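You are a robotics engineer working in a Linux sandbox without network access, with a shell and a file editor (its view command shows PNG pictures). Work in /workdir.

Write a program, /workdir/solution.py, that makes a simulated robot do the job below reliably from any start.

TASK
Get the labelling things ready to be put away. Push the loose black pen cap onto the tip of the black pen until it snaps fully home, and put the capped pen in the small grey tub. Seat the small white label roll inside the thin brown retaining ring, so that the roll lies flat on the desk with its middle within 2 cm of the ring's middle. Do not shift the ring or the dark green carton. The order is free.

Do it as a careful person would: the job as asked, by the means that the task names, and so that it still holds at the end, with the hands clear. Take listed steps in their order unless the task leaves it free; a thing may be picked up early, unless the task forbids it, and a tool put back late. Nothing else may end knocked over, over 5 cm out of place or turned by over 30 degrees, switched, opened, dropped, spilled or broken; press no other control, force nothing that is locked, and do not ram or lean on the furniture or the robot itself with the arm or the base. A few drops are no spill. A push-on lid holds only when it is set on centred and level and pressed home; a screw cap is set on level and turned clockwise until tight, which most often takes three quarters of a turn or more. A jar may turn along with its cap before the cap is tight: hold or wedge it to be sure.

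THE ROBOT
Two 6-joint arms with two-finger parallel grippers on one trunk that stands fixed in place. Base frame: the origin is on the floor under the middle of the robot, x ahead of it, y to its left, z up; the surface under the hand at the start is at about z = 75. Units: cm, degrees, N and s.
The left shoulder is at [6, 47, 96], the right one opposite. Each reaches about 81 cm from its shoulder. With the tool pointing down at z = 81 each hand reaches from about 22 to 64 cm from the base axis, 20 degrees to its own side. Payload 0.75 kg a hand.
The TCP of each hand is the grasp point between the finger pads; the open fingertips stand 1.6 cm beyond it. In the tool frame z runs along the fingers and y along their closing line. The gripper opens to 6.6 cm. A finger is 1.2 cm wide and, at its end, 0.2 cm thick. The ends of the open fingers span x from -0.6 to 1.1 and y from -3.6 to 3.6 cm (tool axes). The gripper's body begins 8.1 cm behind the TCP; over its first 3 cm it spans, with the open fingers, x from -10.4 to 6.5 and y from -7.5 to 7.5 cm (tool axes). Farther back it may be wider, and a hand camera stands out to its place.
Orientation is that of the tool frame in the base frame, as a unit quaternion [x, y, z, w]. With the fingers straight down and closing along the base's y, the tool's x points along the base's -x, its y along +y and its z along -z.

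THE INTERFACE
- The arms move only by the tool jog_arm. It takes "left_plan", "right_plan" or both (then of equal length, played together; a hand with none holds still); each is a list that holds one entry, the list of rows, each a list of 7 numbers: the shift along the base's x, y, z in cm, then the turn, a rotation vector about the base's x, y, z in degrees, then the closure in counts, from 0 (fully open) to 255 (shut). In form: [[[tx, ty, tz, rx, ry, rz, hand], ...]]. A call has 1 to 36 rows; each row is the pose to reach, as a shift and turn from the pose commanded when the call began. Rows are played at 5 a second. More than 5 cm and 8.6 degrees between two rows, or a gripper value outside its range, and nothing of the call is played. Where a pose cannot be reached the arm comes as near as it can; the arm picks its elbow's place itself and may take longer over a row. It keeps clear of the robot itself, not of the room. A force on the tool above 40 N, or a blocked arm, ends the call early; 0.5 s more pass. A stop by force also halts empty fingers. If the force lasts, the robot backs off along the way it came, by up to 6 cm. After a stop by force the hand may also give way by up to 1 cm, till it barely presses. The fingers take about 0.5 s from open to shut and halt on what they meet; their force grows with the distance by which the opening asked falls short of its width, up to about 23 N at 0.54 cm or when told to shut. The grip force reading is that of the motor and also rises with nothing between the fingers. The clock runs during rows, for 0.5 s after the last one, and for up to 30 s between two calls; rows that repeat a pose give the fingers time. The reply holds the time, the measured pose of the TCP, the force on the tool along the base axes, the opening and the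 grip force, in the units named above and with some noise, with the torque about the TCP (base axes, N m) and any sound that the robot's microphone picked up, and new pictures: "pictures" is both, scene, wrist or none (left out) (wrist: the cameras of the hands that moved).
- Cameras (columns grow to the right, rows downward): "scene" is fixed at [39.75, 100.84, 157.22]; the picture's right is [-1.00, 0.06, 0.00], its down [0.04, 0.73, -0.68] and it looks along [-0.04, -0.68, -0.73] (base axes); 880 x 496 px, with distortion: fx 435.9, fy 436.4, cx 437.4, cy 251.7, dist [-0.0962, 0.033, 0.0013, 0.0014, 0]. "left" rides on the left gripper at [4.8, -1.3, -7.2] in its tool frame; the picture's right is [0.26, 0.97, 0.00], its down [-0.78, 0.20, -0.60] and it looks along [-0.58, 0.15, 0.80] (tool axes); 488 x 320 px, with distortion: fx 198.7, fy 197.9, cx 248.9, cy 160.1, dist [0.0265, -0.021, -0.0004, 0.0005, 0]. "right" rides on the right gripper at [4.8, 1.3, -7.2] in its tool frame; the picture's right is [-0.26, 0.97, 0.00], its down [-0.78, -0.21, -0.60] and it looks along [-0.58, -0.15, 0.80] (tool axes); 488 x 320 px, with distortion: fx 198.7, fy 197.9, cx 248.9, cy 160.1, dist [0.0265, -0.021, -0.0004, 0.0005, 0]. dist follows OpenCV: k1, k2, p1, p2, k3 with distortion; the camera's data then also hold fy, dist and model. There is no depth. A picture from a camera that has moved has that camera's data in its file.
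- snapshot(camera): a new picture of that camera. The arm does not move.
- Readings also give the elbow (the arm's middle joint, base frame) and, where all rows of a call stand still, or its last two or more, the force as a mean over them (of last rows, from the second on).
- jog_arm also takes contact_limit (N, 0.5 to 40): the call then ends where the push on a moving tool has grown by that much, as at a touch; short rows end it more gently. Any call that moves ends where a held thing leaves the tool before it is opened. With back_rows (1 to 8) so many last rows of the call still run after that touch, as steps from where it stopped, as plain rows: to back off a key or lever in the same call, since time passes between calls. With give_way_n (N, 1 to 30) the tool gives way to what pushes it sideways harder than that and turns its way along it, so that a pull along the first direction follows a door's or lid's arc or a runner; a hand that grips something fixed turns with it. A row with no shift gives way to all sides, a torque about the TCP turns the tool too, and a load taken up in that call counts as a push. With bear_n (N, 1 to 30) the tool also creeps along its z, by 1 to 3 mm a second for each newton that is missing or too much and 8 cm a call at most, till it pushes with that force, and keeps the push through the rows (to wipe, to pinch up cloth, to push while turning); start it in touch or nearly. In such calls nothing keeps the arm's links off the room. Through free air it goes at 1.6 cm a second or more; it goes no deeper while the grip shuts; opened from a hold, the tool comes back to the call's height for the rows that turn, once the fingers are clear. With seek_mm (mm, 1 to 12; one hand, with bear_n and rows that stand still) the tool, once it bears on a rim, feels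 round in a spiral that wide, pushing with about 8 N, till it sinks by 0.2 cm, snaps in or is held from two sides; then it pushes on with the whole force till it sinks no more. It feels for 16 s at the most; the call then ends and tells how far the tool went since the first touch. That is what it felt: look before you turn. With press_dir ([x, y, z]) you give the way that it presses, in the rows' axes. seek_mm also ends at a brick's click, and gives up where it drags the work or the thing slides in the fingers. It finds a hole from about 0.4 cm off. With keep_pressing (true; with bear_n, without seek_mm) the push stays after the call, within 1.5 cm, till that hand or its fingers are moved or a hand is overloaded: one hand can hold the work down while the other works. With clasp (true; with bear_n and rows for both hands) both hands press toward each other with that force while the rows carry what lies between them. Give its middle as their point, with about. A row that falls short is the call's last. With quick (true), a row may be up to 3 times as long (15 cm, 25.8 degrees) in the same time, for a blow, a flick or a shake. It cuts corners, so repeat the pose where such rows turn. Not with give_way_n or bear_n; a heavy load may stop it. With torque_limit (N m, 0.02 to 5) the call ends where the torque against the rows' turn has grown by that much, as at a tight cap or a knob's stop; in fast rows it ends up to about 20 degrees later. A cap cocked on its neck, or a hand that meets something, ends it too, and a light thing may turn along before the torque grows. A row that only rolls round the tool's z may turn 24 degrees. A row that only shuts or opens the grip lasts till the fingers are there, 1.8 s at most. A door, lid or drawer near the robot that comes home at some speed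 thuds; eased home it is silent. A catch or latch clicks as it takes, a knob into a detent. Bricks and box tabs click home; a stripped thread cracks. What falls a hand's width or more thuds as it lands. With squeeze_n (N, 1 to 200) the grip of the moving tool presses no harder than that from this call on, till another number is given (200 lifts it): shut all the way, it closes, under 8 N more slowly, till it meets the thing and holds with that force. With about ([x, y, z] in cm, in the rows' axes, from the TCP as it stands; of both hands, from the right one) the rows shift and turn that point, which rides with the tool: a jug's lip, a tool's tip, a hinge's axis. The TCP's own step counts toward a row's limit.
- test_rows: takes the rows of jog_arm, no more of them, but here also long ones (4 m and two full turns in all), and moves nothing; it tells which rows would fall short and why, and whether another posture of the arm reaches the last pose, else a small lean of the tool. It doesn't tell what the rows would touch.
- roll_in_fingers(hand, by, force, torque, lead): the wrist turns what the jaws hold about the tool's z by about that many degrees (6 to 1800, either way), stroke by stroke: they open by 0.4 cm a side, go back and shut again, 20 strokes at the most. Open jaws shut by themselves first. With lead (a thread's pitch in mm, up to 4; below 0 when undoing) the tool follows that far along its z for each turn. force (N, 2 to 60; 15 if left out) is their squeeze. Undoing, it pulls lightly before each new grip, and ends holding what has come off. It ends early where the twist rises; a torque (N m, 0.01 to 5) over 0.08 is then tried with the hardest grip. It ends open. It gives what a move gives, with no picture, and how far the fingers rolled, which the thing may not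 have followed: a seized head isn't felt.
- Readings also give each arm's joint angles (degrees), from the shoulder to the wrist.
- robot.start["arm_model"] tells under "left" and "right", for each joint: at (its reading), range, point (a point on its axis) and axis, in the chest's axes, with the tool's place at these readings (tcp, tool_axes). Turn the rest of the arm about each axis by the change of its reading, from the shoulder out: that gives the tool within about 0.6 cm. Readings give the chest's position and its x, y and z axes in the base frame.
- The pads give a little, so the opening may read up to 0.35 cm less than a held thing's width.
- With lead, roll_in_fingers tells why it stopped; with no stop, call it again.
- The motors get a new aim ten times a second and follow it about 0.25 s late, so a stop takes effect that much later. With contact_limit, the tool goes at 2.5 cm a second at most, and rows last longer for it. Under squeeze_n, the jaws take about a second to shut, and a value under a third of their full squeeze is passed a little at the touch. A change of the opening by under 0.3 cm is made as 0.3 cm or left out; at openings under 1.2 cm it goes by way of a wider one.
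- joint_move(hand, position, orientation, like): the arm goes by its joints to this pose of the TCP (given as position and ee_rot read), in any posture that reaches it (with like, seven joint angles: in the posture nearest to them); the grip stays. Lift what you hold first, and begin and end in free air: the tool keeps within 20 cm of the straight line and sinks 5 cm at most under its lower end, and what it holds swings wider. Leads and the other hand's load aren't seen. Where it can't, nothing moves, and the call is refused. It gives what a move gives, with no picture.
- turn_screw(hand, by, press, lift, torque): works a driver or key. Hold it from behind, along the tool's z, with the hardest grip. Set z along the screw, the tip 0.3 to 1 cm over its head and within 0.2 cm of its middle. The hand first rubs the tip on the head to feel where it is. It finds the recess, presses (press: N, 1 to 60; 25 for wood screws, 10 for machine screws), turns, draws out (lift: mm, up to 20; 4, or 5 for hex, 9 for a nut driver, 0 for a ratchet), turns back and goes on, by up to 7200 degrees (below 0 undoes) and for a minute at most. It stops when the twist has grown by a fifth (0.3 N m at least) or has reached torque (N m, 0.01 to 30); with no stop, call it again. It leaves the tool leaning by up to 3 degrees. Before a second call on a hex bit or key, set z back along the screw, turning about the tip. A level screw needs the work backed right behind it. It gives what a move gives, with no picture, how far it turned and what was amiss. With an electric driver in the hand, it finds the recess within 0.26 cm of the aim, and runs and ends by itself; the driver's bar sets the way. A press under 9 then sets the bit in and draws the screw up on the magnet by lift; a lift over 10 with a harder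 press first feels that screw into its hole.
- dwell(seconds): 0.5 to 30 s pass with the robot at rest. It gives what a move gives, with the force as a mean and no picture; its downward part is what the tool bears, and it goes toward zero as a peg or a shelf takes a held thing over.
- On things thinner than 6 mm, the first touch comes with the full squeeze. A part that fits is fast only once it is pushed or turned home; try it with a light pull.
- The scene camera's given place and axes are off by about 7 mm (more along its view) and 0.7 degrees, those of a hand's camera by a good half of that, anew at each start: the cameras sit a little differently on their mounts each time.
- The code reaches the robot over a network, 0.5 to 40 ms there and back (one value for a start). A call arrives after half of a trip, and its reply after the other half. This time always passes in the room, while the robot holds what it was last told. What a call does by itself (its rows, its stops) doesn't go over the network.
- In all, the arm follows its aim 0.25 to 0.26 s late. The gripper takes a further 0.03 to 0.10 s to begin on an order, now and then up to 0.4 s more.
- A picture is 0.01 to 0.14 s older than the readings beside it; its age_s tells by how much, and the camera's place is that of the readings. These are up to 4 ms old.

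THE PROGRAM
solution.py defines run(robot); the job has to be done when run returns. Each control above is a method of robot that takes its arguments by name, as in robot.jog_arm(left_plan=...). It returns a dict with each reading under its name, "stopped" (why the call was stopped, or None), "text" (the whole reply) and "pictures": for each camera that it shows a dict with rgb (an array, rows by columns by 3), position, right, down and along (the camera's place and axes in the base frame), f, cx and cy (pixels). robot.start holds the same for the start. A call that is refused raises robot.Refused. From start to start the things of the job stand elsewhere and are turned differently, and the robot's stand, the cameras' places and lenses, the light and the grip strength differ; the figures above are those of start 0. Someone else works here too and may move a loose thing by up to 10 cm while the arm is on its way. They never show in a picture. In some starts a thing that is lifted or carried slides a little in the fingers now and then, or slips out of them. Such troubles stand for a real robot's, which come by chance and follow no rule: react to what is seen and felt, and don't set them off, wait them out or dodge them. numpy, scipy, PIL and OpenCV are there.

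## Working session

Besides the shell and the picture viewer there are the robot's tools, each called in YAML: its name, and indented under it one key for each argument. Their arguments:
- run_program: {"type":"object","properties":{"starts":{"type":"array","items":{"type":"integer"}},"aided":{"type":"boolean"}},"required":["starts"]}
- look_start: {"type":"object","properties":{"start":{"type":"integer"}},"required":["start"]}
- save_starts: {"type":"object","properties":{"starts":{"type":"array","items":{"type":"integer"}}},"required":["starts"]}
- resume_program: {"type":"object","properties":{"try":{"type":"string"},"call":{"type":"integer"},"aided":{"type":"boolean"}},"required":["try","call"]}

Start 0 reads:
time: 0.0
left_position: [32.67, 13.72, 99.58]
left_ee_rot: [0.001, 1.0, 0.005, -0.003]
left_wrist_force: [0.2, -0.7, 0.0]
left_wrist_torque: [0.03, 0.0, 0.04]
left_finger_gap: 6.59
left_grip_force: 0.1
left_joint angles: [51.4, 14.3, 0.0, 83.5, -0.1, 82.9, 51.2]
left_elbow: [14.2, 36.68, 123.61]
right_position: [31.42, -16.39, 111.07]
right_ee_rot: [0.0, 1.0, -0.004, -0.003]
right_wrist_force: [0.2, -0.4, 0.7]
right_wrist_torque: [0.02, 0.0, -0.02]
right_finger_gap: 6.59
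right_grip_force: 0.0
right_joint angles: [50.3, 9.3, 0.0, 68.4, 0.0, 103.0, 50.2]
right_elbow: [12.81, -38.81, 124.6]
chest position: [0.0, 0.01, 96.01]
chest axes: [[1.0, -0.0002, 0.0], [0.0002, 1.0, 0.0], [0.0, 0.0, 1.0]]
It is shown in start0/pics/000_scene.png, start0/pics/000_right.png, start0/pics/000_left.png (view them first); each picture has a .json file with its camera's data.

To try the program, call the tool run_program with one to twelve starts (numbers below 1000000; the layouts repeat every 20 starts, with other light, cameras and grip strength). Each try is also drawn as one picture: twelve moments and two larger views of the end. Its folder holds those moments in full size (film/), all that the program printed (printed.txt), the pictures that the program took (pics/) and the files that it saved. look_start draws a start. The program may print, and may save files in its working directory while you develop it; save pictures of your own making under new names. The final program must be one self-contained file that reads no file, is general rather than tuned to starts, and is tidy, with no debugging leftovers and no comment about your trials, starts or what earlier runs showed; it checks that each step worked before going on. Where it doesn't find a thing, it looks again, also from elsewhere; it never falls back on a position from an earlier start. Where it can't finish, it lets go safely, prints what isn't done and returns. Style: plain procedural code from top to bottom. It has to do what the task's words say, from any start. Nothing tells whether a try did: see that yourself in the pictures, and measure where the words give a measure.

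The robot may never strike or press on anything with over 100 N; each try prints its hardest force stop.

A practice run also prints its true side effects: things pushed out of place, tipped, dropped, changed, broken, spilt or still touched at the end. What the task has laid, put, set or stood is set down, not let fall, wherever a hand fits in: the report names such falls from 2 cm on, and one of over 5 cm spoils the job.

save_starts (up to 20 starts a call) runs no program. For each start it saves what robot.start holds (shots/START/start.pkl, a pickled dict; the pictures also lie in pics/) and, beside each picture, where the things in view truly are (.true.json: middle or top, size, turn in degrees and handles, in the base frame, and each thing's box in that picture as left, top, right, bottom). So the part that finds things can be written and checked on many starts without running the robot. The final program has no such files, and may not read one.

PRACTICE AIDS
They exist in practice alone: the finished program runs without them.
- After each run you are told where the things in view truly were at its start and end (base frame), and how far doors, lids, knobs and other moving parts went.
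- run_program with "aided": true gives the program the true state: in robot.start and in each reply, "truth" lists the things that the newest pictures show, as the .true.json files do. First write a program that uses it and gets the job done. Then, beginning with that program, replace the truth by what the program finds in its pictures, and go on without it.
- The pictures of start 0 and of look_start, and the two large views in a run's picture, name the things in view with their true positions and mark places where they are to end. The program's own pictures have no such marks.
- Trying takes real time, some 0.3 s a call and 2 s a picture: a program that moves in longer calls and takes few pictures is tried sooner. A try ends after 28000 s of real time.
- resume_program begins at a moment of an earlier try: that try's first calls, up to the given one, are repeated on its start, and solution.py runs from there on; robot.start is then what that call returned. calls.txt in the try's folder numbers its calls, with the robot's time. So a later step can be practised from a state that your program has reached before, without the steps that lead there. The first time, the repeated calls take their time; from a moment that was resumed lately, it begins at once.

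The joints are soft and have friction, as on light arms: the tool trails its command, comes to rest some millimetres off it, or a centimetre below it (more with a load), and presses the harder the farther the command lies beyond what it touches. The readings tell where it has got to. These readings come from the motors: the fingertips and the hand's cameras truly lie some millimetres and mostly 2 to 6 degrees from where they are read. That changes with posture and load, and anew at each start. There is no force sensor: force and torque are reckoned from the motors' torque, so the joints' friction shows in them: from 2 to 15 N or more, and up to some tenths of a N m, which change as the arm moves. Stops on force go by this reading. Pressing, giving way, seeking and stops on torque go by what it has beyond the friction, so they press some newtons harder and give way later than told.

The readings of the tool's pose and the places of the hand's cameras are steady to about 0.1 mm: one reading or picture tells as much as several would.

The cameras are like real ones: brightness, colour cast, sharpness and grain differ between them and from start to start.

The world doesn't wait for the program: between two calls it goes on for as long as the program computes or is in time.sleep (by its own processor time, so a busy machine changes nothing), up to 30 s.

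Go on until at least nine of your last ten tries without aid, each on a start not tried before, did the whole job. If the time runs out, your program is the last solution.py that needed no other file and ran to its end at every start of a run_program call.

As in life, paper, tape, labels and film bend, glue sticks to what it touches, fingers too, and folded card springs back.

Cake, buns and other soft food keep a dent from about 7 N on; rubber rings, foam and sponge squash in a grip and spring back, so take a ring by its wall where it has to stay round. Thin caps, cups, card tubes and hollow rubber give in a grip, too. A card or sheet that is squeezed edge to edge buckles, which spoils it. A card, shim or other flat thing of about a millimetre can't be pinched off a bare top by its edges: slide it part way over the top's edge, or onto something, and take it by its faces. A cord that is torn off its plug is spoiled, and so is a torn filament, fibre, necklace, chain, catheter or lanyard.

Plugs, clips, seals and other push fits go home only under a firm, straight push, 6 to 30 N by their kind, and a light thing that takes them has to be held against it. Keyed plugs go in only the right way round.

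```bash
cd /workdir; ls -laR . | head -50; cat start0/pics/*.json; nproc; free -g; python3 -c "import cv2, numpy, scipy; print(cv2.__version__, numpy.__version__, scipy.__version__)"; pip list 2>/dev/null
```

```text
.:
total 16
drwxr-xr-x  4 agent agent 4096 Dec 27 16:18 .
drwxr-xr-x 22 root  root  4096 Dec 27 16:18 ..
drwxr-xr-x  2 agent agent 4096 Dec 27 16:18 pics
drwxr-xr-x  3 agent agent 4096 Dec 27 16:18 start0

./pics:
total 8
drwxr-xr-x 2 agent agent 4096 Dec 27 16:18 .
drwxr-xr-x 4 agent agent 4096 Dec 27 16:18 ..

./start0:
total 12
drwxr-xr-x 3 agent agent 4096 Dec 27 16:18 .
drwxr-xr-x 4 agent agent 4096 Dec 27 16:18 ..
drwxr-xr-x 2 agent agent 4096 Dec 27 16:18 pics

./start0/pics:
total 992
drwxr-xr-x 2 agent agent   4096 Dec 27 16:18 .
drwxr-xr-x 3 agent agent   4096 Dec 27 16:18 ..
-rw-r--r-- 1 agent agent    272 Jan  1  1970 000_left.json
-rw-r--r-- 1 agent agent 205578 Jan  1  1970 000_left.png
-rw-r--r-- 1 agent agent    271 Jan  1  1970 000_right.json
-rw-r--r-- 1 agent agent 245080 Jan  1  1970 000_right.png
-rw-r--r-- 1 agent agent    273 Jan  1  1970 000_scene.json
-rw-r--r-- 1 agent agent 537439 Jan  1  1970 000_scene.png
{"position": [27.87, 12.35, 106.87], "right": [-0.254, 0.9671, 0.0131], "down": [0.7788, 0.1965, 0.5957], "along": [0.5735, 0.1615, -0.8031], "f": 198.7, "cx": 248.9, "cy": 160.1, "fy": 197.9, "dist": [0.0265, -0.021, -0.0004, 0.0005, 0], "model": "radial", "age_s": 0.04}{"position": [26.66, -15.01, 118.3], "right": [0.255, 0.9669, -0.009], "down": [0.7792, -0.2, 0.5939], "along": [0.5725, -0.1584, -0.8045], "f": 198.7, "cx": 248.9, "cy": 160.1, "fy": 197.9, "dist": [0.0265, -0.021, -0.0004, 0.0005, 0], "model": "radial", "age_s": 0.035}{"position": [39.75, 100.84, 157.22], "right": [-0.9982, 0.0599, 0.0], "down": [0.0437, 0.7285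, -0.6836], "along": [-0.041, -0.6824, -0.7298], "f": 435.9, "cx": 437.4, "cy": 251.7, "fy": 436.4, "dist": [-0.0962, 0.033, 0.0013, 0.0014, 0], "model": "radial", "age_s": 0.065}2
               total        used        free      shared  buff/cache   available
Mem:               3           0           3           0           0           3
Swap:              0           0           0
4.12.0 2.3.5 1.16.1
```

View /workdir/start0/pics/000_scene.png

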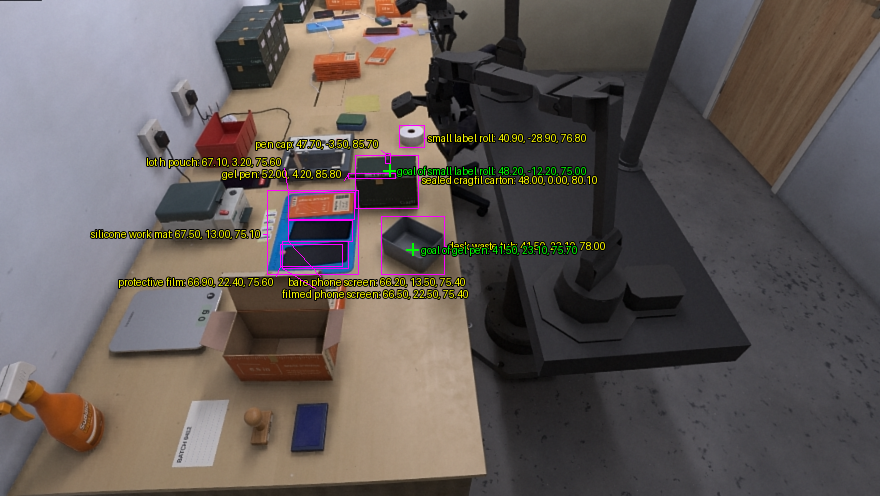

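View /workdir/start0/pics/000_left.png

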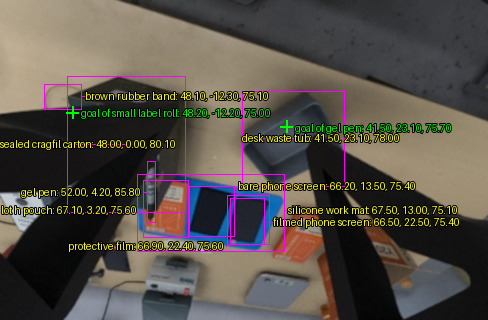

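View /workdir/start0/pics/000_right.png

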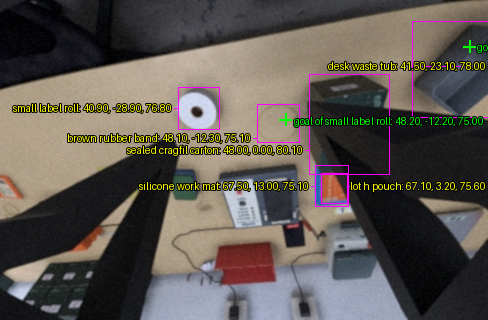

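save_starts:
  starts: [0,1,2,3,4,5,6,7,8,9,10,11,12,13,14,15,16,17,18,19]

```text
shots/0: start.pkl, pics/000_scene.true.json, pics/000_right.true.json, pics/000_left.true.json
shots/1: start.pkl, pics/000_scene.true.json, pics/000_right.true.json, pics/000_left.true.json
shots/2: start.pkl, pics/000_scene.true.json, pics/000_right.true.json, pics/000_left.true.json
shots/3: start.pkl, pics/000_scene.true.json, pics/000_right.true.json, pics/000_left.true.json
shots/4: start.pkl, pics/000_scene.true.json, pics/000_right.true.json, pics/000_left.true.json
shots/5: start.pkl, pics/000_scene.true.json, pics/000_right.true.json, pics/000_left.true.json
shots/6: start.pkl, pics/000_scene.true.json, pics/000_right.true.json, pics/000_left.true.json
shots/7: start.pkl, pics/000_scene.true.json, pics/000_right.true.json, pics/000_left.true.json
shots/8: start.pkl, pics/000_scene.true.json, pics/000_right.true.json, pics/000_left.true.json
shots/9: start.pkl, pics/000_scene.true.json, pics/000_right.true.json, pics/000_left.true.json
shots/10: start.pkl, pics/000_scene.true.json, pics/000_right.true.json, pics/000_left.true.json
shots/11: start.pkl, pics/000_scene.true.json, pics/000_right.true.json, pics/000_left.true.json
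shots/12: start.pkl, pics/000_scene.true.json, pics/000_right.true.json, pics/000_left.true.json
shots/13: start.pkl, pics/000_scene.true.json, pics/000_right.true.json, pics/000_left.true.json
shots/14: start.pkl, pics/000_scene.true.json, pics/000_right.true.json, pics/000_left.true.json
shots/15: start.pkl, pics/000_scene.true.json, pics/000_right.true.json, pics/000_left.true.json
shots/16: start.pkl, pics/000_scene.true.json, pics/000_right.true.json, pics/000_left.true.json
shots/17: start.pkl, pics/000_scene.true.json, pics/000_right.true.json, pics/000_left.true.json
shots/18: start.pkl, pics/000_scene.true.json, pics/000_right.true.json, pics/000_left.true.json
shots/19: start.pkl, pics/000_scene.true.json, pics/000_right.true.json, pics/000_left.true.json
```

```bash
cd /workdir; ls -R shots/0; cat shots/0/pics/*.true.json; python3 -c "
import pickle
d=pickle.load(open('shots/0/start.pkl','rb'))
for k,v in d.items():
    if k=='pictures':
        for c,p in v.items():
            print(c,{a:(b.shape if hasattr(b,'shape') else b) for a,b in p.items()})
    else: print(k,repr(v))
"
```

```text
shots/0:
pics
start.pkl

shots/0/pics:
000_left.json
000_left.png
000_left.true.json
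000_right.json
000_right.png
000_right.true.json
000_scene.json
000_scene.png
000_scene.true.json
{"time_s": 0.0, "things": [{"name": "gel pen", "centre": [52.0, 4.2, 85.8], "size": [1.0, 1.0, 12.8], "yaw": -90.0, "tilt": 90, "foot_top_z": [85.1, 86.5], "box": [147, 161, 155, 222]}, {"name": "desk waste tub", "centre": [41.5, 23.1, 78.0], "size": [10.0, 13.0, 6.0], "yaw": 51.0, "tilt": 0, "foot_top_z": [75.0, 81.0], "box": [242, 91, 344, 186]}, {"name": "small label roll", "centre": [40.9, -28.9, 76.8], "size": [8.0, 8.0, 3.6], "yaw": 176.0, "tilt": 0, "foot_top_z": [75.0, 78.6]}, {"name": "bare desk strip", "top": [42.7, 13.0, 75.0], "size": [116.0, 25.0], "yaw": -90.0}, {"name": "pen cap", "centre": [47.7, -3.5, 85.7], "size": [1.0, 1.3, 4.2], "yaw": 0.0, "tilt": 90, "foot_top_z": [85.0, 86.5]}, {"name": "sealed cragfil carton", "centre": [48.0, 0.0, 80.1], "size": [10.0, 16.5, 10.3], "yaw": -90.0, "tilt": 0, "foot_top_z": [75.0, 85.3], "box": [67, 76, 185, 212]}, {"name": "brown rubber band", "centre": [48.1, -12.3, 75.1], "size": [9.6, 9.6, 2.0], "yaw": -89.0, "tilt": 11, "foot_top_z": [72.9, 77.3], "box": [44, 84, 81, 109]}, {"name": "bare phone screen", "centre": [66.2, 13.5, 75.4], "size": [7.4, 16.3, 0.3], "yaw": -93.0, "tilt": 0, "foot_top_z": [75.3, 75.5], "box": [189, 186, 234, 236]}, {"name": "protective film", "centre": [66.9, 22.4, 75.6], "corners": [[75.8, 20.8, 75.6], [74.1, 26.5, 75.6], [58.4, 25.4, 75.6], [58.9, 18.5, 75.6]], "top_z": 75.6, "own_corners": [[58.4, 25.4, 75.6], [58.9, 18.5, 75.6], [74.6, 19.6, 75.6], [74.1, 26.5, 75.6]], "lies_open": 1.0, "box": [230, 198, 264, 244]}, {"name": "filmed phone screen", "centre": [66.5, 22.5, 75.4], "size": [7.4, 16.3, 0.3], "yaw": -86.0, "tilt": 0, "foot_top_z": [75.3, 75.5], "box": [227, 195, 269, 244]}, {"name":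 "silicone work mat", "centre": [67.5, 13.0, 75.1], "size": [31.6, 21.2, 0.3], "yaw": -89.0, "tilt": 0, "foot_top_z": [75.0, 75.3], "box": [137, 174, 284, 251]}, {"name": "lot h pouch", "centre": [67.1, 3.2, 75.6], "corners": [[76.6, -1.2, 75.5], [76.2, 8.2, 75.5], [58.0, 7.6, 75.6], [58.4, -1.8, 75.6]], "top_z": 75.9, "box": [143, 180, 188, 237]}]}{"time_s": 0.0, "things": [{"name": "gel pen", "centre": [52.0, 4.2, 85.8], "size": [1.0, 1.0, 12.8], "yaw": -90.0, "tilt": 90, "foot_top_z": [85.1, 86.5]}, {"name": "desk waste tub", "centre": [41.5, 23.1, 78.0], "size": [10.0, 13.0, 6.0], "yaw": 51.0, "tilt": 0, "foot_top_z": [75.0, 81.0], "box": [412, 21, 513, 117]}, {"name": "small label roll", "centre": [40.9, -28.9, 76.8], "size": [8.0, 8.0, 3.6], "yaw": 176.0, "tilt": 0, "foot_top_z": [75.0, 78.6], "box": [178, 87, 219, 129]}, {"name": "bare desk strip", "top": [42.7, 13.0, 75.0], "size": [116.0, 25.0], "yaw": -90.0}, {"name": "pen cap", "centre": [47.7, -3.5, 85.7], "size": [1.0, 1.3, 4.2], "yaw": 0.0, "tilt": 90, "foot_top_z": [85.0, 86.5]}, {"name": "sealed cragfil carton", "centre": [48.0, 0.0, 80.1], "size": [10.0, 16.5, 10.3], "yaw": -90.0, "tilt": 0, "foot_top_z": [75.0, 85.3], "box": [309, 74, 389, 174]}, {"name": "brown rubber band", "centre": [48.1, -12.3, 75.1], "size": [9.6, 9.6, 2.0], "yaw": -89.0, "tilt": 11, "foot_top_z": [72.9, 77.3], "box": [257, 104, 299, 142]}, {"name": "bare phone screen", "centre": [66.2, 13.5, 75.4], "size": [7.4, 16.3, 0.3], "yaw": -93.0, "tilt": 0, "foot_top_z": [75.3, 75.5]}, {"name": "protective film", "centre": [66.9, 22.4, 75.6], "corners": [[75.8, 20.8, 75.6], [74.1, 26.5, 75.6], [58.4, 25.4, 75.6], [58.9, 18.5, 75.6]], "top_z": 75.6, "own_corners": [[58.4, 25.4, 75.6], [58.9, 18.5, 75.6], [74.6, 19.6, 75.6], [74.1, 26.5, 75.6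]], "lies_open": 1.0}, {"name": "filmed phone screen", "centre": [66.5, 22.5, 75.4], "size": [7.4, 16.3, 0.3], "yaw": -86.0, "tilt": 0, "foot_top_z": [75.3, 75.5]}, {"name": "silicone work mat", "centre": [67.5, 13.0, 75.1], "size": [31.6, 21.2, 0.3], "yaw": -89.0, "tilt": 0, "foot_top_z": [75.0, 75.3], "box": [315, 165, 348, 206]}, {"name": "lot h pouch", "centre": [67.1, 3.2, 75.6], "corners": [[76.6, -1.2, 75.5], [76.2, 8.2, 75.5], [58.0, 7.6, 75.6], [58.4, -1.8, 75.6]], "top_z": 75.9, "box": [321, 173, 347, 203]}]}{"time_s": 0.0, "things": [{"name": "gel pen", "centre": [52.0, 4.2, 85.8], "size": [1.0, 1.0, 12.8], "yaw": -90.0, "tilt": 90, "foot_top_z": [85.1, 86.5], "box": [348, 173, 395, 178]}, {"name": "desk waste tub", "centre": [41.5, 23.1, 78.0], "size": [10.0, 13.0, 6.0], "yaw": 51.0, "tilt": 0, "foot_top_z": [75.0, 81.0], "box": [381, 216, 444, 274]}, {"name": "small label roll", "centre": [40.9, -28.9, 76.8], "size": [8.0, 8.0, 3.6], "yaw": 176.0, "tilt": 0, "foot_top_z": [75.0, 78.6], "box": [399, 125, 424, 147]}, {"name": "bare desk strip", "top": [42.7, 13.0, 75.0], "size": [116.0, 25.0], "yaw": -90.0}, {"name": "pen cap", "centre": [47.7, -3.5, 85.7], "size": [1.0, 1.3, 4.2], "yaw": 0.0, "tilt": 90, "foot_top_z": [85.0, 86.5], "box": [385, 153, 390, 163]}, {"name": "sealed cragfil carton", "centre": [48.0, 0.0, 80.1], "size": [10.0, 16.5, 10.3], "yaw": -90.0, "tilt": 0, "foot_top_z": [75.0, 85.3], "box": [355, 155, 418, 208]}, {"name": "brown rubber band", "centre": [48.1, -12.3, 75.1], "size": [9.6, 9.6, 2.0], "yaw": -89.0, "tilt": 11, "foot_top_z": [72.9, 77.3]}, {"name": "bare phone screen", "centre": [66.2, 13.5, 75.4], "size": [7.4, 16.3, 0.3], "yaw": -93.0, "tilt": 0, "foot_top_z": [75.3, 75.5], "box": [288, 220, 352, 241]}, {"name": "protective film",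 "centre": [66.9, 22.4, 75.6], "corners": [[75.8, 20.8, 75.6], [74.1, 26.5, 75.6], [58.4, 25.4, 75.6], [58.9, 18.5, 75.6]], "top_z": 75.6, "own_corners": [[58.4, 25.4, 75.6], [58.9, 18.5, 75.6], [74.6, 19.6, 75.6], [74.1, 26.5, 75.6]], "lies_open": 1.0, "box": [280, 244, 342, 266]}, {"name": "filmed phone screen", "centre": [66.5, 22.5, 75.4], "size": [7.4, 16.3, 0.3], "yaw": -86.0, "tilt": 0, "foot_top_z": [75.3, 75.5], "box": [282, 241, 348, 268]}, {"name": "silicone work mat", "centre": [67.5, 13.0, 75.1], "size": [31.6, 21.2, 0.3], "yaw": -89.0, "tilt": 0, "foot_top_z": [75.0, 75.3], "box": [267, 190, 358, 274]}, {"name": "lot h pouch", "centre": [67.1, 3.2, 75.6], "corners": [[76.6, -1.2, 75.5], [76.2, 8.2, 75.5], [58.0, 7.6, 75.6], [58.4, -1.8, 75.6]], "top_z": 75.9, "box": [288, 192, 354, 219]}]}stopped None
text 'time: 0.0\nleft_position: [32.67, 13.72, 99.58]\nleft_ee_rot: [0.001, 1.0, 0.005, -0.003]\nleft_wrist_force: [0.2, -0.7, 0.0]\nleft_wrist_torque: [0.03, 0.0, 0.04]\nleft_finger_gap: 6.59\nleft_grip_force: 0.1\nleft_joint angles: [51.4, 14.3, 0.0, 83.5, -0.1, 82.9, 51.2]\nleft_elbow: [14.2, 36.68, 123.61]\nright_position: [31.42, -16.39, 111.07]\nright_ee_rot: [0.0, 1.0, -0.004, -0.003]\nright_wrist_force: [0.2, -0.4, 0.7]\nright_wrist_torque: [0.02, 0.0, -0.02]\nright_finger_gap: 6.59\nright_grip_force: 0.0\nright_joint angles: [50.3, 9.3, 0.0, 68.4, 0.0, 103.0, 50.2]\nright_elbow: [12.81, -38.81, 124.6]\nchest position: [0.0, 0.01, 96.01]\nchest axes: [[1.0, -0.0002, 0.0], [0.0002, 1.0, 0.0], [0.0, 0.0, 1.0]]'
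time 0.0
left_position [32.67, 13.72, 99.58]
left_ee_rot [0.001, 1.0, 0.005, -0.003]
left_wrist_force [0.2, -0.7, 0.0]
left_wrist_torque [0.03, 0.0, 0.04]
left_finger_gap 6.59
left_grip_force 0.1
left_joint angles [51.4, 14.3, 0.0, 83.5, -0.1, 82.9, 51.2]
left_elbow [14.2, 36.68, 123.61]
right_position [31.42, -16.39, 111.07]
right_ee_rot [0.0, 1.0, -0.004, -0.003]
right_wrist_force [0.2, -0.4, 0.7]
right_wrist_torque [0.02, 0.0, -0.02]
right_finger_gap 6.59
right_grip_force 0.0
right_joint angles [50.3, 9.3, 0.0, 68.4, 0.0, 103.0, 50.2]
right_elbow [12.81, -38.81, 124.6]
chest position [0.0, 0.01, 96.01]
chest axes [[1.0, -0.0002, 0.0], [0.0002, 1.0, 0.0], [0.0, 0.0, 1.0]]
scene {'position': (3,), 'right': (3,), 'down': (3,), 'along': (3,), 'f': 435.9, 'cx': 437.4, 'cy': 251.7, 'fy': 436.4, 'dist': (5,), 'model': 'radial', 'age_s': 0.065, 'rgb': (496, 880, 3)}
right {'position': (3,), 'right': (3,), 'down': (3,), 'along': (3,), 'f': 198.7, 'cx': 248.9, 'cy': 160.1, 'fy': 197.9, 'dist': (5,), 'model': 'radial', 'age_s': 0.035, 'rgb': (320, 488, 3)}
left {'position': (3,), 'right': (3,), 'down': (3,), 'along': (3,), 'f': 198.7, 'cx': 248.9, 'cy': 160.1, 'fy': 197.9, 'dist': (5,), 'model': 'radial', 'age_s': 0.04, 'rgb': (320, 488, 3)}
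arm_model {'left': {'at': [51.36, 14.27, 0.0, 83.5, -0.13, 82.94, 51.21], 'range': [[-175.0, 175.0], [-104.0, 70.0], [0.0, 0.0], [2.0, 178.0], [-175.0, 175.0], [-105.0, 126.0], [-175.0, 175.0]], 'point': [[6.0, 47.0, -4.8], [6.0, 47.0, 0.0], [6.0, 47.0, 0.0], [14.22, 36.72, 27.61], [26.6, 21.24, 24.9], [32.78, 13.5, 23.55], [32.72, 13.62, 13.08]], 'axis': [[0.0, 0.0, -1.0], [0.7811, 0.6245, 0.0], [0.0, 0.0, 0.0], [0.7811, 0.6245, 0.0], [-0.6187, 0.7739, 0.1352], [0.7813, 0.6242, 0.0023], [0.006, -0.0111, 0.9999]], 'slides': [False, False, False, False, False, False, False], 'tcp': [32.67, 13.72, 3.58], 'tool_axes': [[-1.0, 0.0021, 0.0052], [0.0022, 0.9999, 0.0111], [-0.0052, 0.0111, -0.9999]]}, 'right': {'at': [50.31, 9.3, 0.0, 68.36, 0.0, 103.0, 50.23], 'range': [[-175.0, 175.0], [-104.0, 70.0], [0.0, 0.0], [2.0, 178.0], [-175.0, 175.0], [-105.0, 126.0], [-175.0, 175.0]], 'point': [[6.0, -47.0, -4.81], [6.0, -47.0, 0.0], [6.0, -47.0, 0.0], [12.85, -38.75, 28.64], [25.33, -23.71, 32.92], [31.56, -16.2, 35.06], [31.49, -16.29, 24.58]], 'axis': [[0.0, 0.0, 1.0], [-0.7695, 0.6386, 0.0], [0.0, 0.0, 0.0], [-0.7695, 0.6386, 0.0], [0.6239, 0.7517, 0.2138], [-0.7695, 0.6387, -0.0001], [-0.0072, -0.0088, -0.9999]], 'slides': [False, False, False, False, False, False, False], 'tcp': [31.43, -16.37, 15.08], 'tool_axes': [[-1.0, -0.0006, 0.0065], [-0.0006, 1.0, -0.0088], [-0.0065, -0.0088, -0.9999]]}}
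```

```bash
cd /workdir; python3 -c "
import json,pickle
for s in range(20):
    t=json.load(open(f'shots/{s}/pics/000_scene.true.json'))['things']
    d=pickle.load(open(f'shots/{s}/start.pkl','rb'))
    print('---',s,d['left_position'],d['right_position'],d['chest position'],d['pictures']['scene']['position'], d['left_elbow'])
    for x in t:
        if x['name'] in ('gel pen','desk waste tub','small label roll','pen cap','sealed cragfil carton','brown rubber band'):
            print('  ',x['name'][:12].ljust(12),x['centre'],x['size'],x['yaw'],x['tilt'],x['foot_top_z'])
    print('   others:',[ (x['name'],x.get('centre',x.get('top'))) for x in t if x['name'] not in ('gel pen','desk waste tub','small label roll','pen cap','sealed cragfil carton','brown rubber band')][:3])
"
```

```text
--- 0 [32.67, 13.72, 99.58] [31.42, -16.39, 111.07] [0.0, 0.01, 96.01] [ 39.75 100.84 157.22] [14.2, 36.68, 123.61]
   gel pen      [52.0, 4.2, 85.8] [1.0, 1.0, 12.8] -90.0 90 [85.1, 86.5]
   desk waste t [41.5, 23.1, 78.0] [10.0, 13.0, 6.0] 51.0 0 [75.0, 81.0]
   small label  [40.9, -28.9, 76.8] [8.0, 8.0, 3.6] 176.0 0 [75.0, 78.6]
   pen cap      [47.7, -3.5, 85.7] [1.0, 1.3, 4.2] 0.0 90 [85.0, 86.5]
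   sealed cragf [48.0, 0.0, 80.1] [10.0, 16.5, 10.3] -90.0 0 [75.0, 85.3]
   brown rubber [48.1, -12.3, 75.1] [9.6, 9.6, 2.0] -89.0 11 [72.9, 77.3]
   others: [('bare desk strip', [42.7, 13.0, 75.0]), ('bare phone screen', [66.2, 13.5, 75.4]), ('protective film', [66.9, 22.4, 75.6])]
--- 1 [33.61, 11.3, 104.96] [32.98, -12.81, 105.31] [-0.0, 0.0, 95.99] [ 37.67  87.29 173.85] [15.5, 34.8, 122.39]
   gel pen      [52.0, 4.2, 85.8] [1.0, 1.0, 12.8] -90.0 90 [85.1, 86.5]
   desk waste t [43.7, 25.6, 78.0] [10.0, 13.0, 6.0] -168.0 0 [75.0, 81.0]
   small label  [52.3, -22.0, 76.8] [8.0, 8.0, 3.6] 81.0 0 [75.0, 78.6]
   pen cap      [47.7, -3.5, 85.7] [1.0, 1.3, 4.2] 0.0 90 [85.0, 86.5]
   sealed cragf [48.0, 0.0, 80.1] [10.0, 16.5, 10.3] -90.0 0 [75.0, 85.3]
   brown rubber [36.2, -26.2, 75.1] [9.6, 9.6, 2.0] -89.0 11 [72.9, 77.3]
   others: [('bare desk strip', [42.7, 13.0, 75.0]), ('tester switch', [64.4, -24.6, 78.9]), ('bare phone screen', [66.2, 13.5, 75.4])]
--- 2 [35.24, 68.4, 98.89] [30.23, -18.47, 111.8] [0.01, -0.0, 96.01] [ 55.84  99.6  156.45] [12.2, 51.6, 125.58]
   gel pen      [52.0, 4.2, 85.8] [1.0, 1.0, 12.8] -90.0 90 [85.1, 86.5]
   desk waste t [45.6, 15.8, 78.0] [10.0, 13.0, 6.0] 42.0 0 [75.0, 81.0]
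   small label  [52.2, -23.3, 76.8] [8.0, 8.0, 3.6] -53.0 0 [75.0, 78.6]
   pen cap      [47.7, -3.5, 85.7] [1.0, 1.3, 4.2] 0.0 90 [85.0, 86.5]
   brown rubber [39.5, -30.1, 75.1] [9.6, 9.6, 2.0] -89.0 11 [72.9, 77.3]
   sealed cragf [48.0, 0.0, 80.1] [10.0, 16.5, 10.3] -90.0 0 [75.0, 85.3]
   others: [('bare desk strip', [42.7, 13.0, 75.0]), ('near dust flap of the y-series carton', [56.7, 52.5, 86.7]), ('ink pad', [62.0, 67.0, 75.6])]
--- 3 [34.59, 69.26, 98.86] [34.98, -22.97, 102.17] [0.01, 0.0, 96.01] [ 95.44  81.42 153.22] [12.09, 51.81, 125.61]
   gel pen      [52.0, 4.2, 85.8] [1.0, 1.0, 12.8] -90.0 90 [85.1, 86.5]
   desk waste t [35.9, 25.4, 78.0] [10.0, 13.0, 6.0] 37.0 0 [75.0, 81.0]
   small label  [52.7, -17.0, 76.8] [8.0, 8.0, 3.6] -95.0 0 [75.0, 78.6]
   pen cap      [47.7, -3.5, 85.7] [1.0, 1.3, 4.2] 0.0 90 [85.0, 86.5]
   brown rubber [35.5, -36.4, 75.1] [9.6, 9.6, 2.0] -89.0 11 [72.9, 77.3]
   sealed cragf [48.0, 0.0, 80.1] [10.0, 16.5, 10.3] -90.0 0 [75.0, 85.3]
   others: [('bare desk strip', [42.7, 13.0, 75.0]), ('near dust flap of the y-series carton', [56.7, 52.5, 86.7]), ('ink pad', [62.0, 67.0, 75.6])]
--- 4 [34.31, 69.94, 105.27] [31.19, -16.82, 110.76] [0.01, -0.02, 96.0] [ 97.48  40.64 178.73] [11.59, 51.5, 125.72]
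   gel pen      [52.0, 4.2, 85.8] [1.0, 1.0, 12.8] -90.0 90 [85.1, 86.5]
   desk waste t [34.9, 22.5, 78.0] [10.0, 13.0, 6.0] 5.0 0 [75.0, 81.0]
   small label  [50.4, -14.9, 76.8] [8.0, 8.0, 3.6] -16.0 0 [75.0, 78.6]
   pen cap      [47.7, -3.5, 85.7] [1.0, 1.3, 4.2] 0.0 90 [85.0, 86.5]
   sealed cragf [48.0, 0.0, 80.1] [10.0, 16.5, 10.3] -90.0 0 [75.0, 85.3]
   brown rubber [44.4, -30.4, 75.1] [9.6, 9.6, 2.0] -89.0 11 [72.9, 77.3]
   others: [('bare desk strip', [42.7, 13.0, 75.0]), ('near dust flap of the y-series carton', [56.7, 52.5, 86.7]), ('ink pad', [62.0, 67.0, 75.6])]
--- 5 [33.05, 12.77, 102.04] [32.89, -13.11, 99.66] [0.01, -0.02, 96.01] [ 95.1   44.84 179.25] [14.58, 36.08, 123.3]
   gel pen      [52.0, 4.2, 85.8] [1.0, 1.0, 12.8] -90.0 90 [85.1, 86.5]
   desk waste t [40.2, 20.3, 78.0] [10.0, 13.0, 6.0] 127.0 0 [75.0, 81.0]
   small label  [48.3, -15.9, 76.8] [8.0, 8.0, 3.6] -111.0 0 [75.0, 78.6]
   pen cap      [47.7, -3.5, 85.7] [1.0, 1.3, 4.2] 0.0 90 [85.0, 86.5]
   brown rubber [36.4, -14.5, 75.1] [9.6, 9.6, 2.0] -89.0 11 [72.9, 77.3]
   sealed cragf [48.0, 0.0, 80.1] [10.0, 16.5, 10.3] -90.0 0 [75.0, 85.3]
   others: [('bare desk strip', [42.7, 13.0, 75.0]), ('tester switch', [64.4, -24.6, 78.9]), ('bare phone screen', [66.2, 13.5, 75.4])]
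--- 6 [33.04, 12.82, 103.34] [36.43, -20.67, 104.33] [0.01, 0.01, 95.97] [ 75.13 -63.36 160.67] [14.59, 36.11, 123.3]
   gel pen      [52.0, 4.2, 85.8] [1.0, 1.0, 12.8] -90.0 90 [85.1, 86.5]
   desk waste t [48.3, 18.4, 78.0] [10.0, 13.0, 6.0] -94.0 0 [75.0, 81.0]
   small label  [51.5, -17.8, 76.8] [8.0, 8.0, 3.6] 113.0 0 [75.0, 78.6]
   pen cap      [47.7, -3.5, 85.7] [1.0, 1.3, 4.2] 0.0 90 [85.0, 86.5]
   brown rubber [37.3, -27.2, 75.1] [9.6, 9.6, 2.0] -89.0 11 [72.9, 77.3]
   sealed cragf [48.0, 0.0, 80.1] [10.0, 16.5, 10.3] -90.0 0 [75.0, 85.3]
   others: [('bare desk strip', [42.7, 13.0, 75.0]), ('tester switch', [64.4, -24.6, 78.9]), ('test key', [69.8, -24.6, 78.8])]
--- 7 [42.18, 76.48, 97.29] [31.03, -17.13, 110.04] [0.01, -0.0, 96.0] [ 72.73 103.93 150.28] [19.8, 58.21, 120.89]
   gel pen      [52.0, 4.2, 85.8] [1.0, 1.0, 12.8] -90.0 90 [85.1, 86.5]
   desk waste t [38.8, 30.8, 78.0] [10.0, 13.0, 6.0] -85.0 0 [75.0, 81.0]
   small label  [43.0, -36.1, 76.8] [8.0, 8.0, 3.6] 21.0 0 [75.0, 78.6]
   pen cap      [47.7, -3.5, 85.7] [1.0, 1.3, 4.2] 0.0 90 [85.0, 86.5]
   brown rubber [45.8, -16.9, 75.1] [9.6, 9.6, 2.0] -89.0 11 [72.9, 77.3]
   sealed cragf [48.0, 0.0, 80.1] [10.0, 16.5, 10.3] -90.0 0 [75.0, 85.3]
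   others: [('bare desk strip', [42.7, 13.0, 75.0]), ('near dust flap of the y-series carton', [56.7, 52.5, 86.7]), ('ink pad', [62.0, 67.0, 75.6])]
--- 8 [33.04, 12.69, 99.6] [26.68, -11.45, 108.48] [-0.0, 0.02, 96.0] [ 90.24  42.07 183.43] [14.8, 35.89, 123.1]
   gel pen      [52.0, 4.2, 85.8] [1.0, 1.0, 12.8] -90.0 90 [85.1, 86.5]
   desk waste t [45.8, 17.4, 78.0] [10.0, 13.0, 6.0] -38.0 0 [75.0, 81.0]
   small label  [40.4, -13.5, 76.8] [8.0, 8.0, 3.6] -50.0 0 [75.0, 78.6]
   pen cap      [47.7, -3.5, 85.7] [1.0, 1.3, 4.2] 0.0 90 [85.0, 86.5]
   sealed cragf [48.0, 0.0, 80.1] [10.0, 16.5, 10.3] -90.0 0 [75.0, 85.3]
   brown rubber [36.2, -25.7, 75.1] [9.6, 9.6, 2.0] -89.0 11 [72.9, 77.3]
   others: [('bare desk strip', [42.7, 13.0, 75.0]), ('bare phone screen', [66.2, 13.5, 75.4]), ('silicone work mat', [67.5, 13.0, 75.1])]
--- 9 [34.21, 9.16, 102.36] [30.78, -17.59, 111.65] [-0.02, -0.0, 96.01] [ 83.96 -30.35 181.26] [16.39, 33.01, 121.1]
   gel pen      [52.0, 4.2, 85.8] [1.0, 1.0, 12.8] -90.0 90 [85.1, 86.5]
   desk waste t [35.9, 14.5, 78.0] [10.0, 13.0, 6.0] 97.0 0 [75.0, 81.0]
   small label  [49.7, -20.4, 76.8] [8.0, 8.0, 3.6] 175.0 0 [75.0, 78.6]
   pen cap      [47.7, -3.5, 85.7] [1.0, 1.3, 4.2] 0.0 90 [85.0, 86.5]
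   sealed cragf [48.0, 0.0, 80.1] [10.0, 16.5, 10.3] -90.0 0 [75.0, 85.3]
   brown rubber [37.8, -33.0, 75.1] [9.6, 9.6, 2.0] -89.0 11 [72.9, 77.3]
   others: [('bare desk strip', [42.7, 13.0, 75.0]), ('bare phone screen', [66.2, 13.5, 75.4]), ('lot h pouch', [67.1, 3.2, 75.6])]
--- 10 [34.01, 10.03, 99.57] [42.27, -33.9, 104.97] [-0.0, 0.01, 96.0] [103.52 -29.23 174.59] [16.08, 33.71, 121.6]
   gel pen      [57.0, -0.8, 85.8] [1.0, 1.0, 12.8] -90.0 90 [85.1, 86.5]
   desk waste t [46.5, 18.0, 78.0] [10.0, 13.0, 6.0] -118.0 0 [75.0, 81.0]
   small label  [58.0, -28.2, 76.8] [8.0, 8.0, 3.6] 114.0 0 [75.0, 78.6]
   pen cap      [52.7, -8.5, 85.7] [1.0, 1.3, 4.2] 0.0 90 [85.0, 86.5]
   brown rubber [42.1, -39.5, 75.1] [9.6, 9.6, 2.0] -89.0 11 [72.9, 77.3]
   sealed cragf [53.0, -5.0, 80.1] [10.0, 16.5, 10.3] -90.0 0 [75.0, 85.3]
   others: [('bare desk strip', [47.7, 8.0, 75.0]), ('tester switch', [69.4, -29.6, 78.9]), ('sponge', [67.0, -45.0, 76.6])]
--- 11 [33.14, 12.42, 102.49] [32.36, -14.24, 106.55] [0.01, -0.0, 96.0] [ 94.03 -41.93 171.78] [14.81, 35.81, 123.1]
   gel pen      [57.0, 4.2, 85.8] [1.0, 1.0, 12.8] -90.0 90 [85.1, 86.5]
   desk waste t [46.2, 17.3, 78.0] [10.0, 13.0, 6.0] -40.0 0 [75.0, 81.0]
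   small label  [56.0, -11.4, 76.8] [8.0, 8.0, 3.6] -13.0 0 [75.0, 78.6]
   pen cap      [52.7, -3.5, 85.7] [1.0, 1.3, 4.2] 0.0 90 [85.0, 86.5]
   sealed cragf [53.0, 0.0, 80.1] [10.0, 16.5, 10.3] -90.0 0 [75.0, 85.3]
   brown rubber [50.5, -31.9, 75.1] [9.6, 9.6, 2.0] -89.0 11 [72.9, 77.3]
   others: [('bare desk strip', [47.7, 13.0, 75.0])]
--- 12 [36.76, 66.11, 98.14] [37.21, -28.86, 102.48] [-0.01, -0.01, 95.98] [  0.94  71.97 173.58] [12.7, 51.09, 125.59]
   gel pen      [57.0, -0.8, 85.8] [1.0, 1.0, 12.8] -90.0 90 [85.1, 86.5]
   desk waste t [46.6, 8.9, 78.0] [10.0, 13.0, 6.0] 60.0 0 [75.0, 81.0]
   small label  [57.9, -31.4, 76.8] [8.0, 8.0, 3.6] -64.0 0 [75.0, 78.6]
   brown rubber [40.7, -26.7, 75.1] [9.6, 9.6, 2.0] -89.0 11 [72.9, 77.3]
   pen cap      [52.7, -8.5, 85.7] [1.0, 1.3, 4.2] 0.0 90 [85.0, 86.5]
   sealed cragf [53.0, -5.0, 80.1] [10.0, 16.5, 10.3] -90.0 0 [75.0, 85.3]
   others: [('bare desk strip', [47.7, 8.0, 75.0]), ('near dust flap of the y-series carton', [61.7, 47.5, 86.7]), ('ink pad', [67.0, 62.0, 75.6])]
--- 13 [32.9, 13.05, 99.61] [32.67, -13.64, 99.63] [-0.01, 0.01, 96.01] [ 79.52  90.85 156.28] [14.61, 36.2, 123.3]
   gel pen      [52.0, 4.2, 85.8] [1.0, 1.0, 12.8] -90.0 90 [85.1, 86.5]
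   desk waste t [41.2, 29.4, 78.0] [10.0, 13.0, 6.0] 149.0 0 [75.0, 81.0]
   small label  [39.4, -17.7, 76.8] [8.0, 8.0, 3.6] -102.0 0 [75.0, 78.6]
   pen cap      [47.7, -3.5, 85.7] [1.0, 1.3, 4.2] 0.0 90 [85.0, 86.5]
   sealed cragf [48.0, 0.0, 80.1] [10.0, 16.5, 10.3] -90.0 0 [75.0, 85.3]
   brown rubber [45.5, -36.0, 75.1] [9.6, 9.6, 2.0] -89.0 11 [72.9, 77.3]
   others: [('bare desk strip', [42.7, 13.0, 75.0]), ('tester switch', [64.4, -24.6, 78.9]), ('bare phone screen', [66.2, 13.5, 75.4])]
--- 14 [34.28, 9.07, 104.41] [39.15, -25.74, 106.24] [0.0, -0.02, 96.01] [ 93.32 -52.13 158.97] [16.59, 32.7, 120.91]
   gel pen      [52.0, 4.2, 85.8] [1.0, 1.0, 12.8] -90.0 90 [85.1, 86.5]
   desk waste t [36.0, 16.8, 78.0] [10.0, 13.0, 6.0] 42.0 0 [75.0, 81.0]
   small label  [38.0, -20.8, 76.8] [8.0, 8.0, 3.6] -155.0 0 [75.0, 78.6]
   pen cap      [47.7, -3.5, 85.7] [1.0, 1.3, 4.2] 0.0 90 [85.0, 86.5]
   sealed cragf [48.0, 0.0, 80.1] [10.0, 16.5, 10.3] -90.0 0 [75.0, 85.3]
   brown rubber [38.4, -33.5, 75.1] [9.6, 9.6, 2.0] -89.0 11 [72.9, 77.3]
   others: [('bare desk strip', [42.7, 13.0, 75.0]), ('tester switch', [64.4, -24.6, 78.9]), ('sponge', [62.0, -40.0, 76.6])]
--- 15 [34.94, 5.51, 103.36] [30.87, -17.42, 110.81] [0.0, 0.01, 96.0] [ 92.55  57.36 172.07] [18.21, 29.51, 117.89]
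   gel pen      [52.0, -0.8, 85.8] [1.0, 1.0, 12.8] -90.0 90 [85.1, 86.5]
   desk waste t [42.0, 9.3, 78.0] [10.0, 13.0, 6.0] -159.0 0 [75.0, 81.0]
   small label  [50.0, -28.0, 76.8] [8.0, 8.0, 3.6] -90.0 0 [75.0, 78.6]
   pen cap      [47.7, -8.5, 85.7] [1.0, 1.3, 4.2] 0.0 90 [85.0, 86.5]
   sealed cragf [48.0, -5.0, 80.1] [10.0, 16.5, 10.3] -90.0 0 [75.0, 85.3]
   brown rubber [34.1, -29.0, 75.1] [9.6, 9.6, 2.0] -91.0 11 [72.9, 77.3]
   others: [('bare desk strip', [42.7, 8.0, 75.0]), ('bare phone screen', [66.2, 8.5, 75.4]), ('silicone work mat', [67.5, 8.0, 75.1])]
--- 16 [33.98, 10.05, 104.89] [39.72, -26.88, 102.6] [-0.0, -0.01, 96.0] [ 83.26 -64.17 157.55] [16.09, 33.61, 121.61]
   gel pen      [57.0, 4.2, 85.8] [1.0, 1.0, 12.8] -90.0 90 [85.1, 86.5]
   desk waste t [43.1, 15.9, 78.0] [10.0, 13.0, 6.0] 93.0 0 [75.0, 81.0]
   small label  [51.5, -19.7, 76.8] [8.0, 8.0, 3.6] 2.0 0 [75.0, 78.6]
   brown rubber [40.0, -34.8, 75.1] [9.6, 9.6, 2.0] -89.0 11 [72.9, 77.3]
   pen cap      [52.7, -3.5, 85.7] [1.0, 1.3, 4.2] 0.0 90 [85.0, 86.5]
   sealed cragf [53.0, 0.0, 80.1] [10.0, 16.5, 10.3] -90.0 0 [75.0, 85.3]
   others: [('bare desk strip', [47.7, 13.0, 75.0]), ('tester switch', [69.4, -24.6, 78.9]), ('sponge', [67.0, -40.0, 76.6])]
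--- 17 [33.02, 12.81, 99.59] [32.48, -14.13, 99.65] [-0.02, -0.01, 96.0] [ 78.72 -35.53 183.66] [14.69, 36.0, 123.19]
   gel pen      [57.0, 4.2, 85.8] [1.0, 1.0, 12.8] -90.0 90 [85.1, 86.5]
   desk waste t [45.8, 34.6, 78.0] [10.0, 13.0, 6.0] 10.0 0 [75.0, 81.0]
   small label  [53.6, -17.4, 76.8] [8.0, 8.0, 3.6] -3.0 0 [75.0, 78.6]
   pen cap      [52.7, -3.5, 85.7] [1.0, 1.3, 4.2] 0.0 90 [85.0, 86.5]
   brown rubber [39.4, -29.1, 75.1] [9.6, 9.6, 2.0] -89.0 11 [72.9, 77.3]
   sealed cragf [53.0, 0.0, 80.1] [10.0, 16.5, 10.3] -90.0 0 [75.0, 85.3]
   others: [('bare desk strip', [47.7, 13.0, 75.0]), ('tester switch', [69.4, -24.6, 78.9])]
--- 18 [30.91, 17.41, 108.26] [26.24, -12.34, 108.14] [-0.01, 0.0, 96.02] [ 93.83  68.81 173.9 ] [11.8, 40.1, 125.21]
   gel pen      [57.0, 9.2, 85.8] [1.0, 1.0, 12.8] -90.0 90 [85.1, 86.5]
   desk waste t [43.2, 36.5, 78.0] [10.0, 13.0, 6.0] 48.0 0 [75.0, 81.0]
   small label  [55.6, -28.5, 76.8] [8.0, 8.0, 3.6] -6.0 0 [75.0, 78.6]
   pen cap      [52.7, 1.5, 85.7] [1.0, 1.3, 4.2] 0.0 90 [85.0, 86.5]
   brown rubber [40.0, -14.4, 75.1] [9.6, 9.6, 2.0] -89.0 11 [72.9, 77.3]
   sealed cragf [53.0, 5.0, 80.1] [10.0, 16.5, 10.3] -90.0 0 [75.0, 85.3]
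   others: [('bare desk strip', [47.7, 18.0, 75.0])]
--- 19 [32.37, 14.26, 99.6] [32.72, -13.44, 104.04] [-0.0, -0.02, 96.01] [ 94.22 -46.05 163.92] [13.91, 37.2, 123.91]
   gel pen      [57.0, 9.2, 85.8] [1.0, 1.0, 12.8] -90.0 90 [85.1, 86.5]
   desk waste t [46.0, 36.9, 78.0] [10.0, 13.0, 6.0] -174.0 0 [75.0, 81.0]
   small label  [55.2, -20.6, 76.8] [8.0, 8.0, 3.6] -160.0 0 [75.0, 78.6]
   pen cap      [52.7, 1.5, 85.7] [1.0, 1.3, 4.2] 0.0 90 [85.0, 86.5]
   sealed cragf [53.0, 5.0, 80.1] [10.0, 16.5, 10.3] -90.0 0 [75.0, 85.3]
   brown rubber [43.8, -24.4, 75.1] [9.6, 9.6, 2.0] -89.0 11 [72.9, 77.3]
   others: [('bare desk strip', [47.7, 18.0, 75.0]), ('tester switch', [69.4, -19.6, 78.9])]
```

```bash
cd /workdir; mkdir -p v; python3 -c "
import cv2,numpy as np
ims=[]
for s in range(20):
    im=cv2.imread(f'shots/{s}/pics/000_scene.png')
    ims.append(cv2.resize(im,None,fx=0.5,fy=0.5,interpolation=cv2.INTER_AREA))
cv2.imwrite('v/all_scene.png',np.vstack([np.hstack(ims[i*4:i*4+4]) for i in range(5)]))
"
```

```text
(no output)
```

View /workdir/v/all_scene.png

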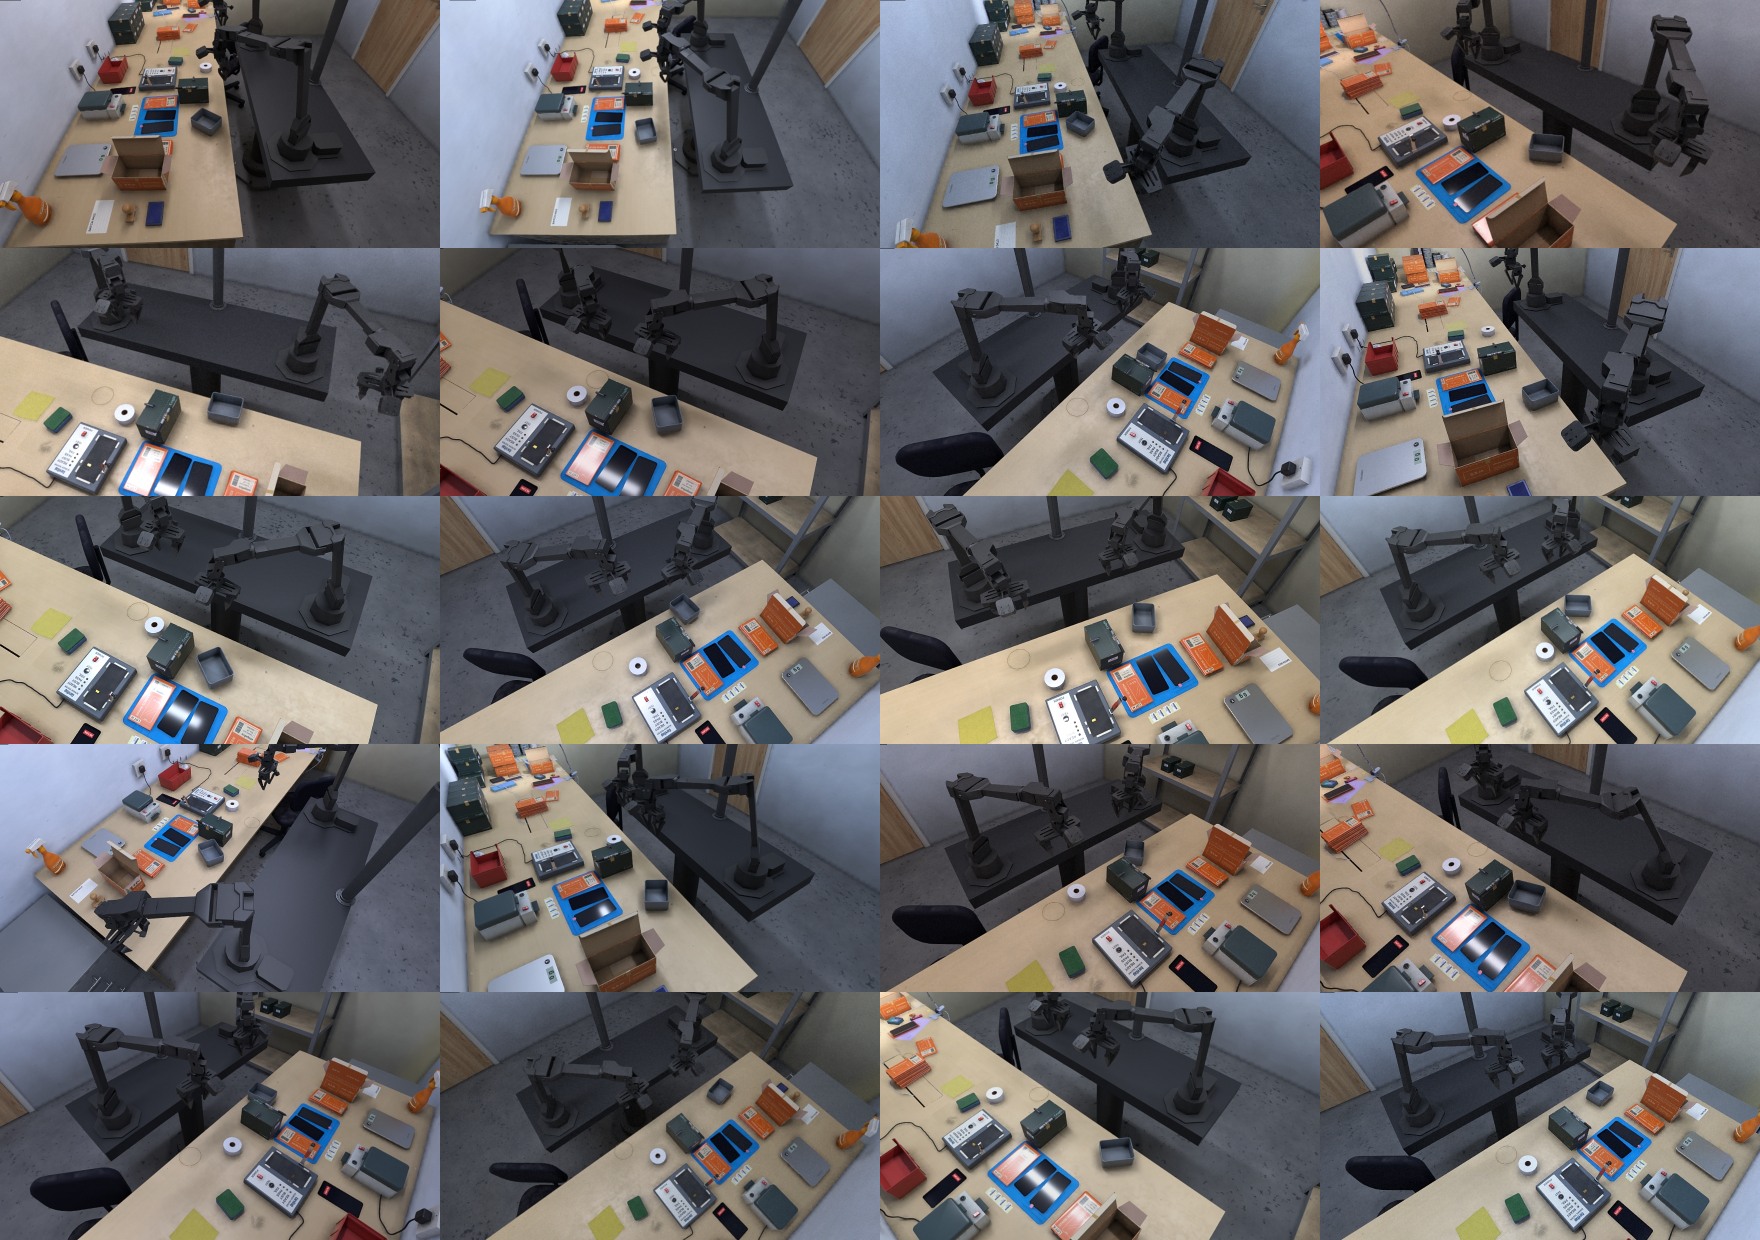

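```bash
cd /workdir; python3 -c "
import cv2,numpy as np,json
ims=[]
for s in [0,3,4,5,6,8,9,10,12,15,18,19]:
    im=cv2.imread(f'shots/{s}/pics/000_scene.png')
    t=json.load(open(f'shots/{s}/pics/000_scene.true.json'))['things']
    b=[x for x in t if 'cragfil' in x['name'] and 'sealed' in x['name']][0]['box']
    cx,cy=(b[0]+b[2])//2,(b[1]+b[3])//2
    c=im[cy-55:cy+45,cx-55:cx+55]
    c=(255*(c/255.)**0.6).astype(np.uint8)
    ims.append(cv2.resize(c,None,fx=4,fy=4,interpolation=cv2.INTER_CUBIC))
cv2.imwrite('v/a.png',np.vstack([np.hstack(ims[i*4:i*4+4]) for i in range(3)]))
ims=[]
for s in [0,1,5,9,15,18]:
  for c in ['left','right']:
    ims.append(cv2.imread(f'shots/{s}/pics/000_{c}.png'))
cv2.imwrite('v/b.png',np.vstack([np.hstack(ims[i*4:i*4+4]) for i in range(3)]))
"
```

```text
(no output)
```

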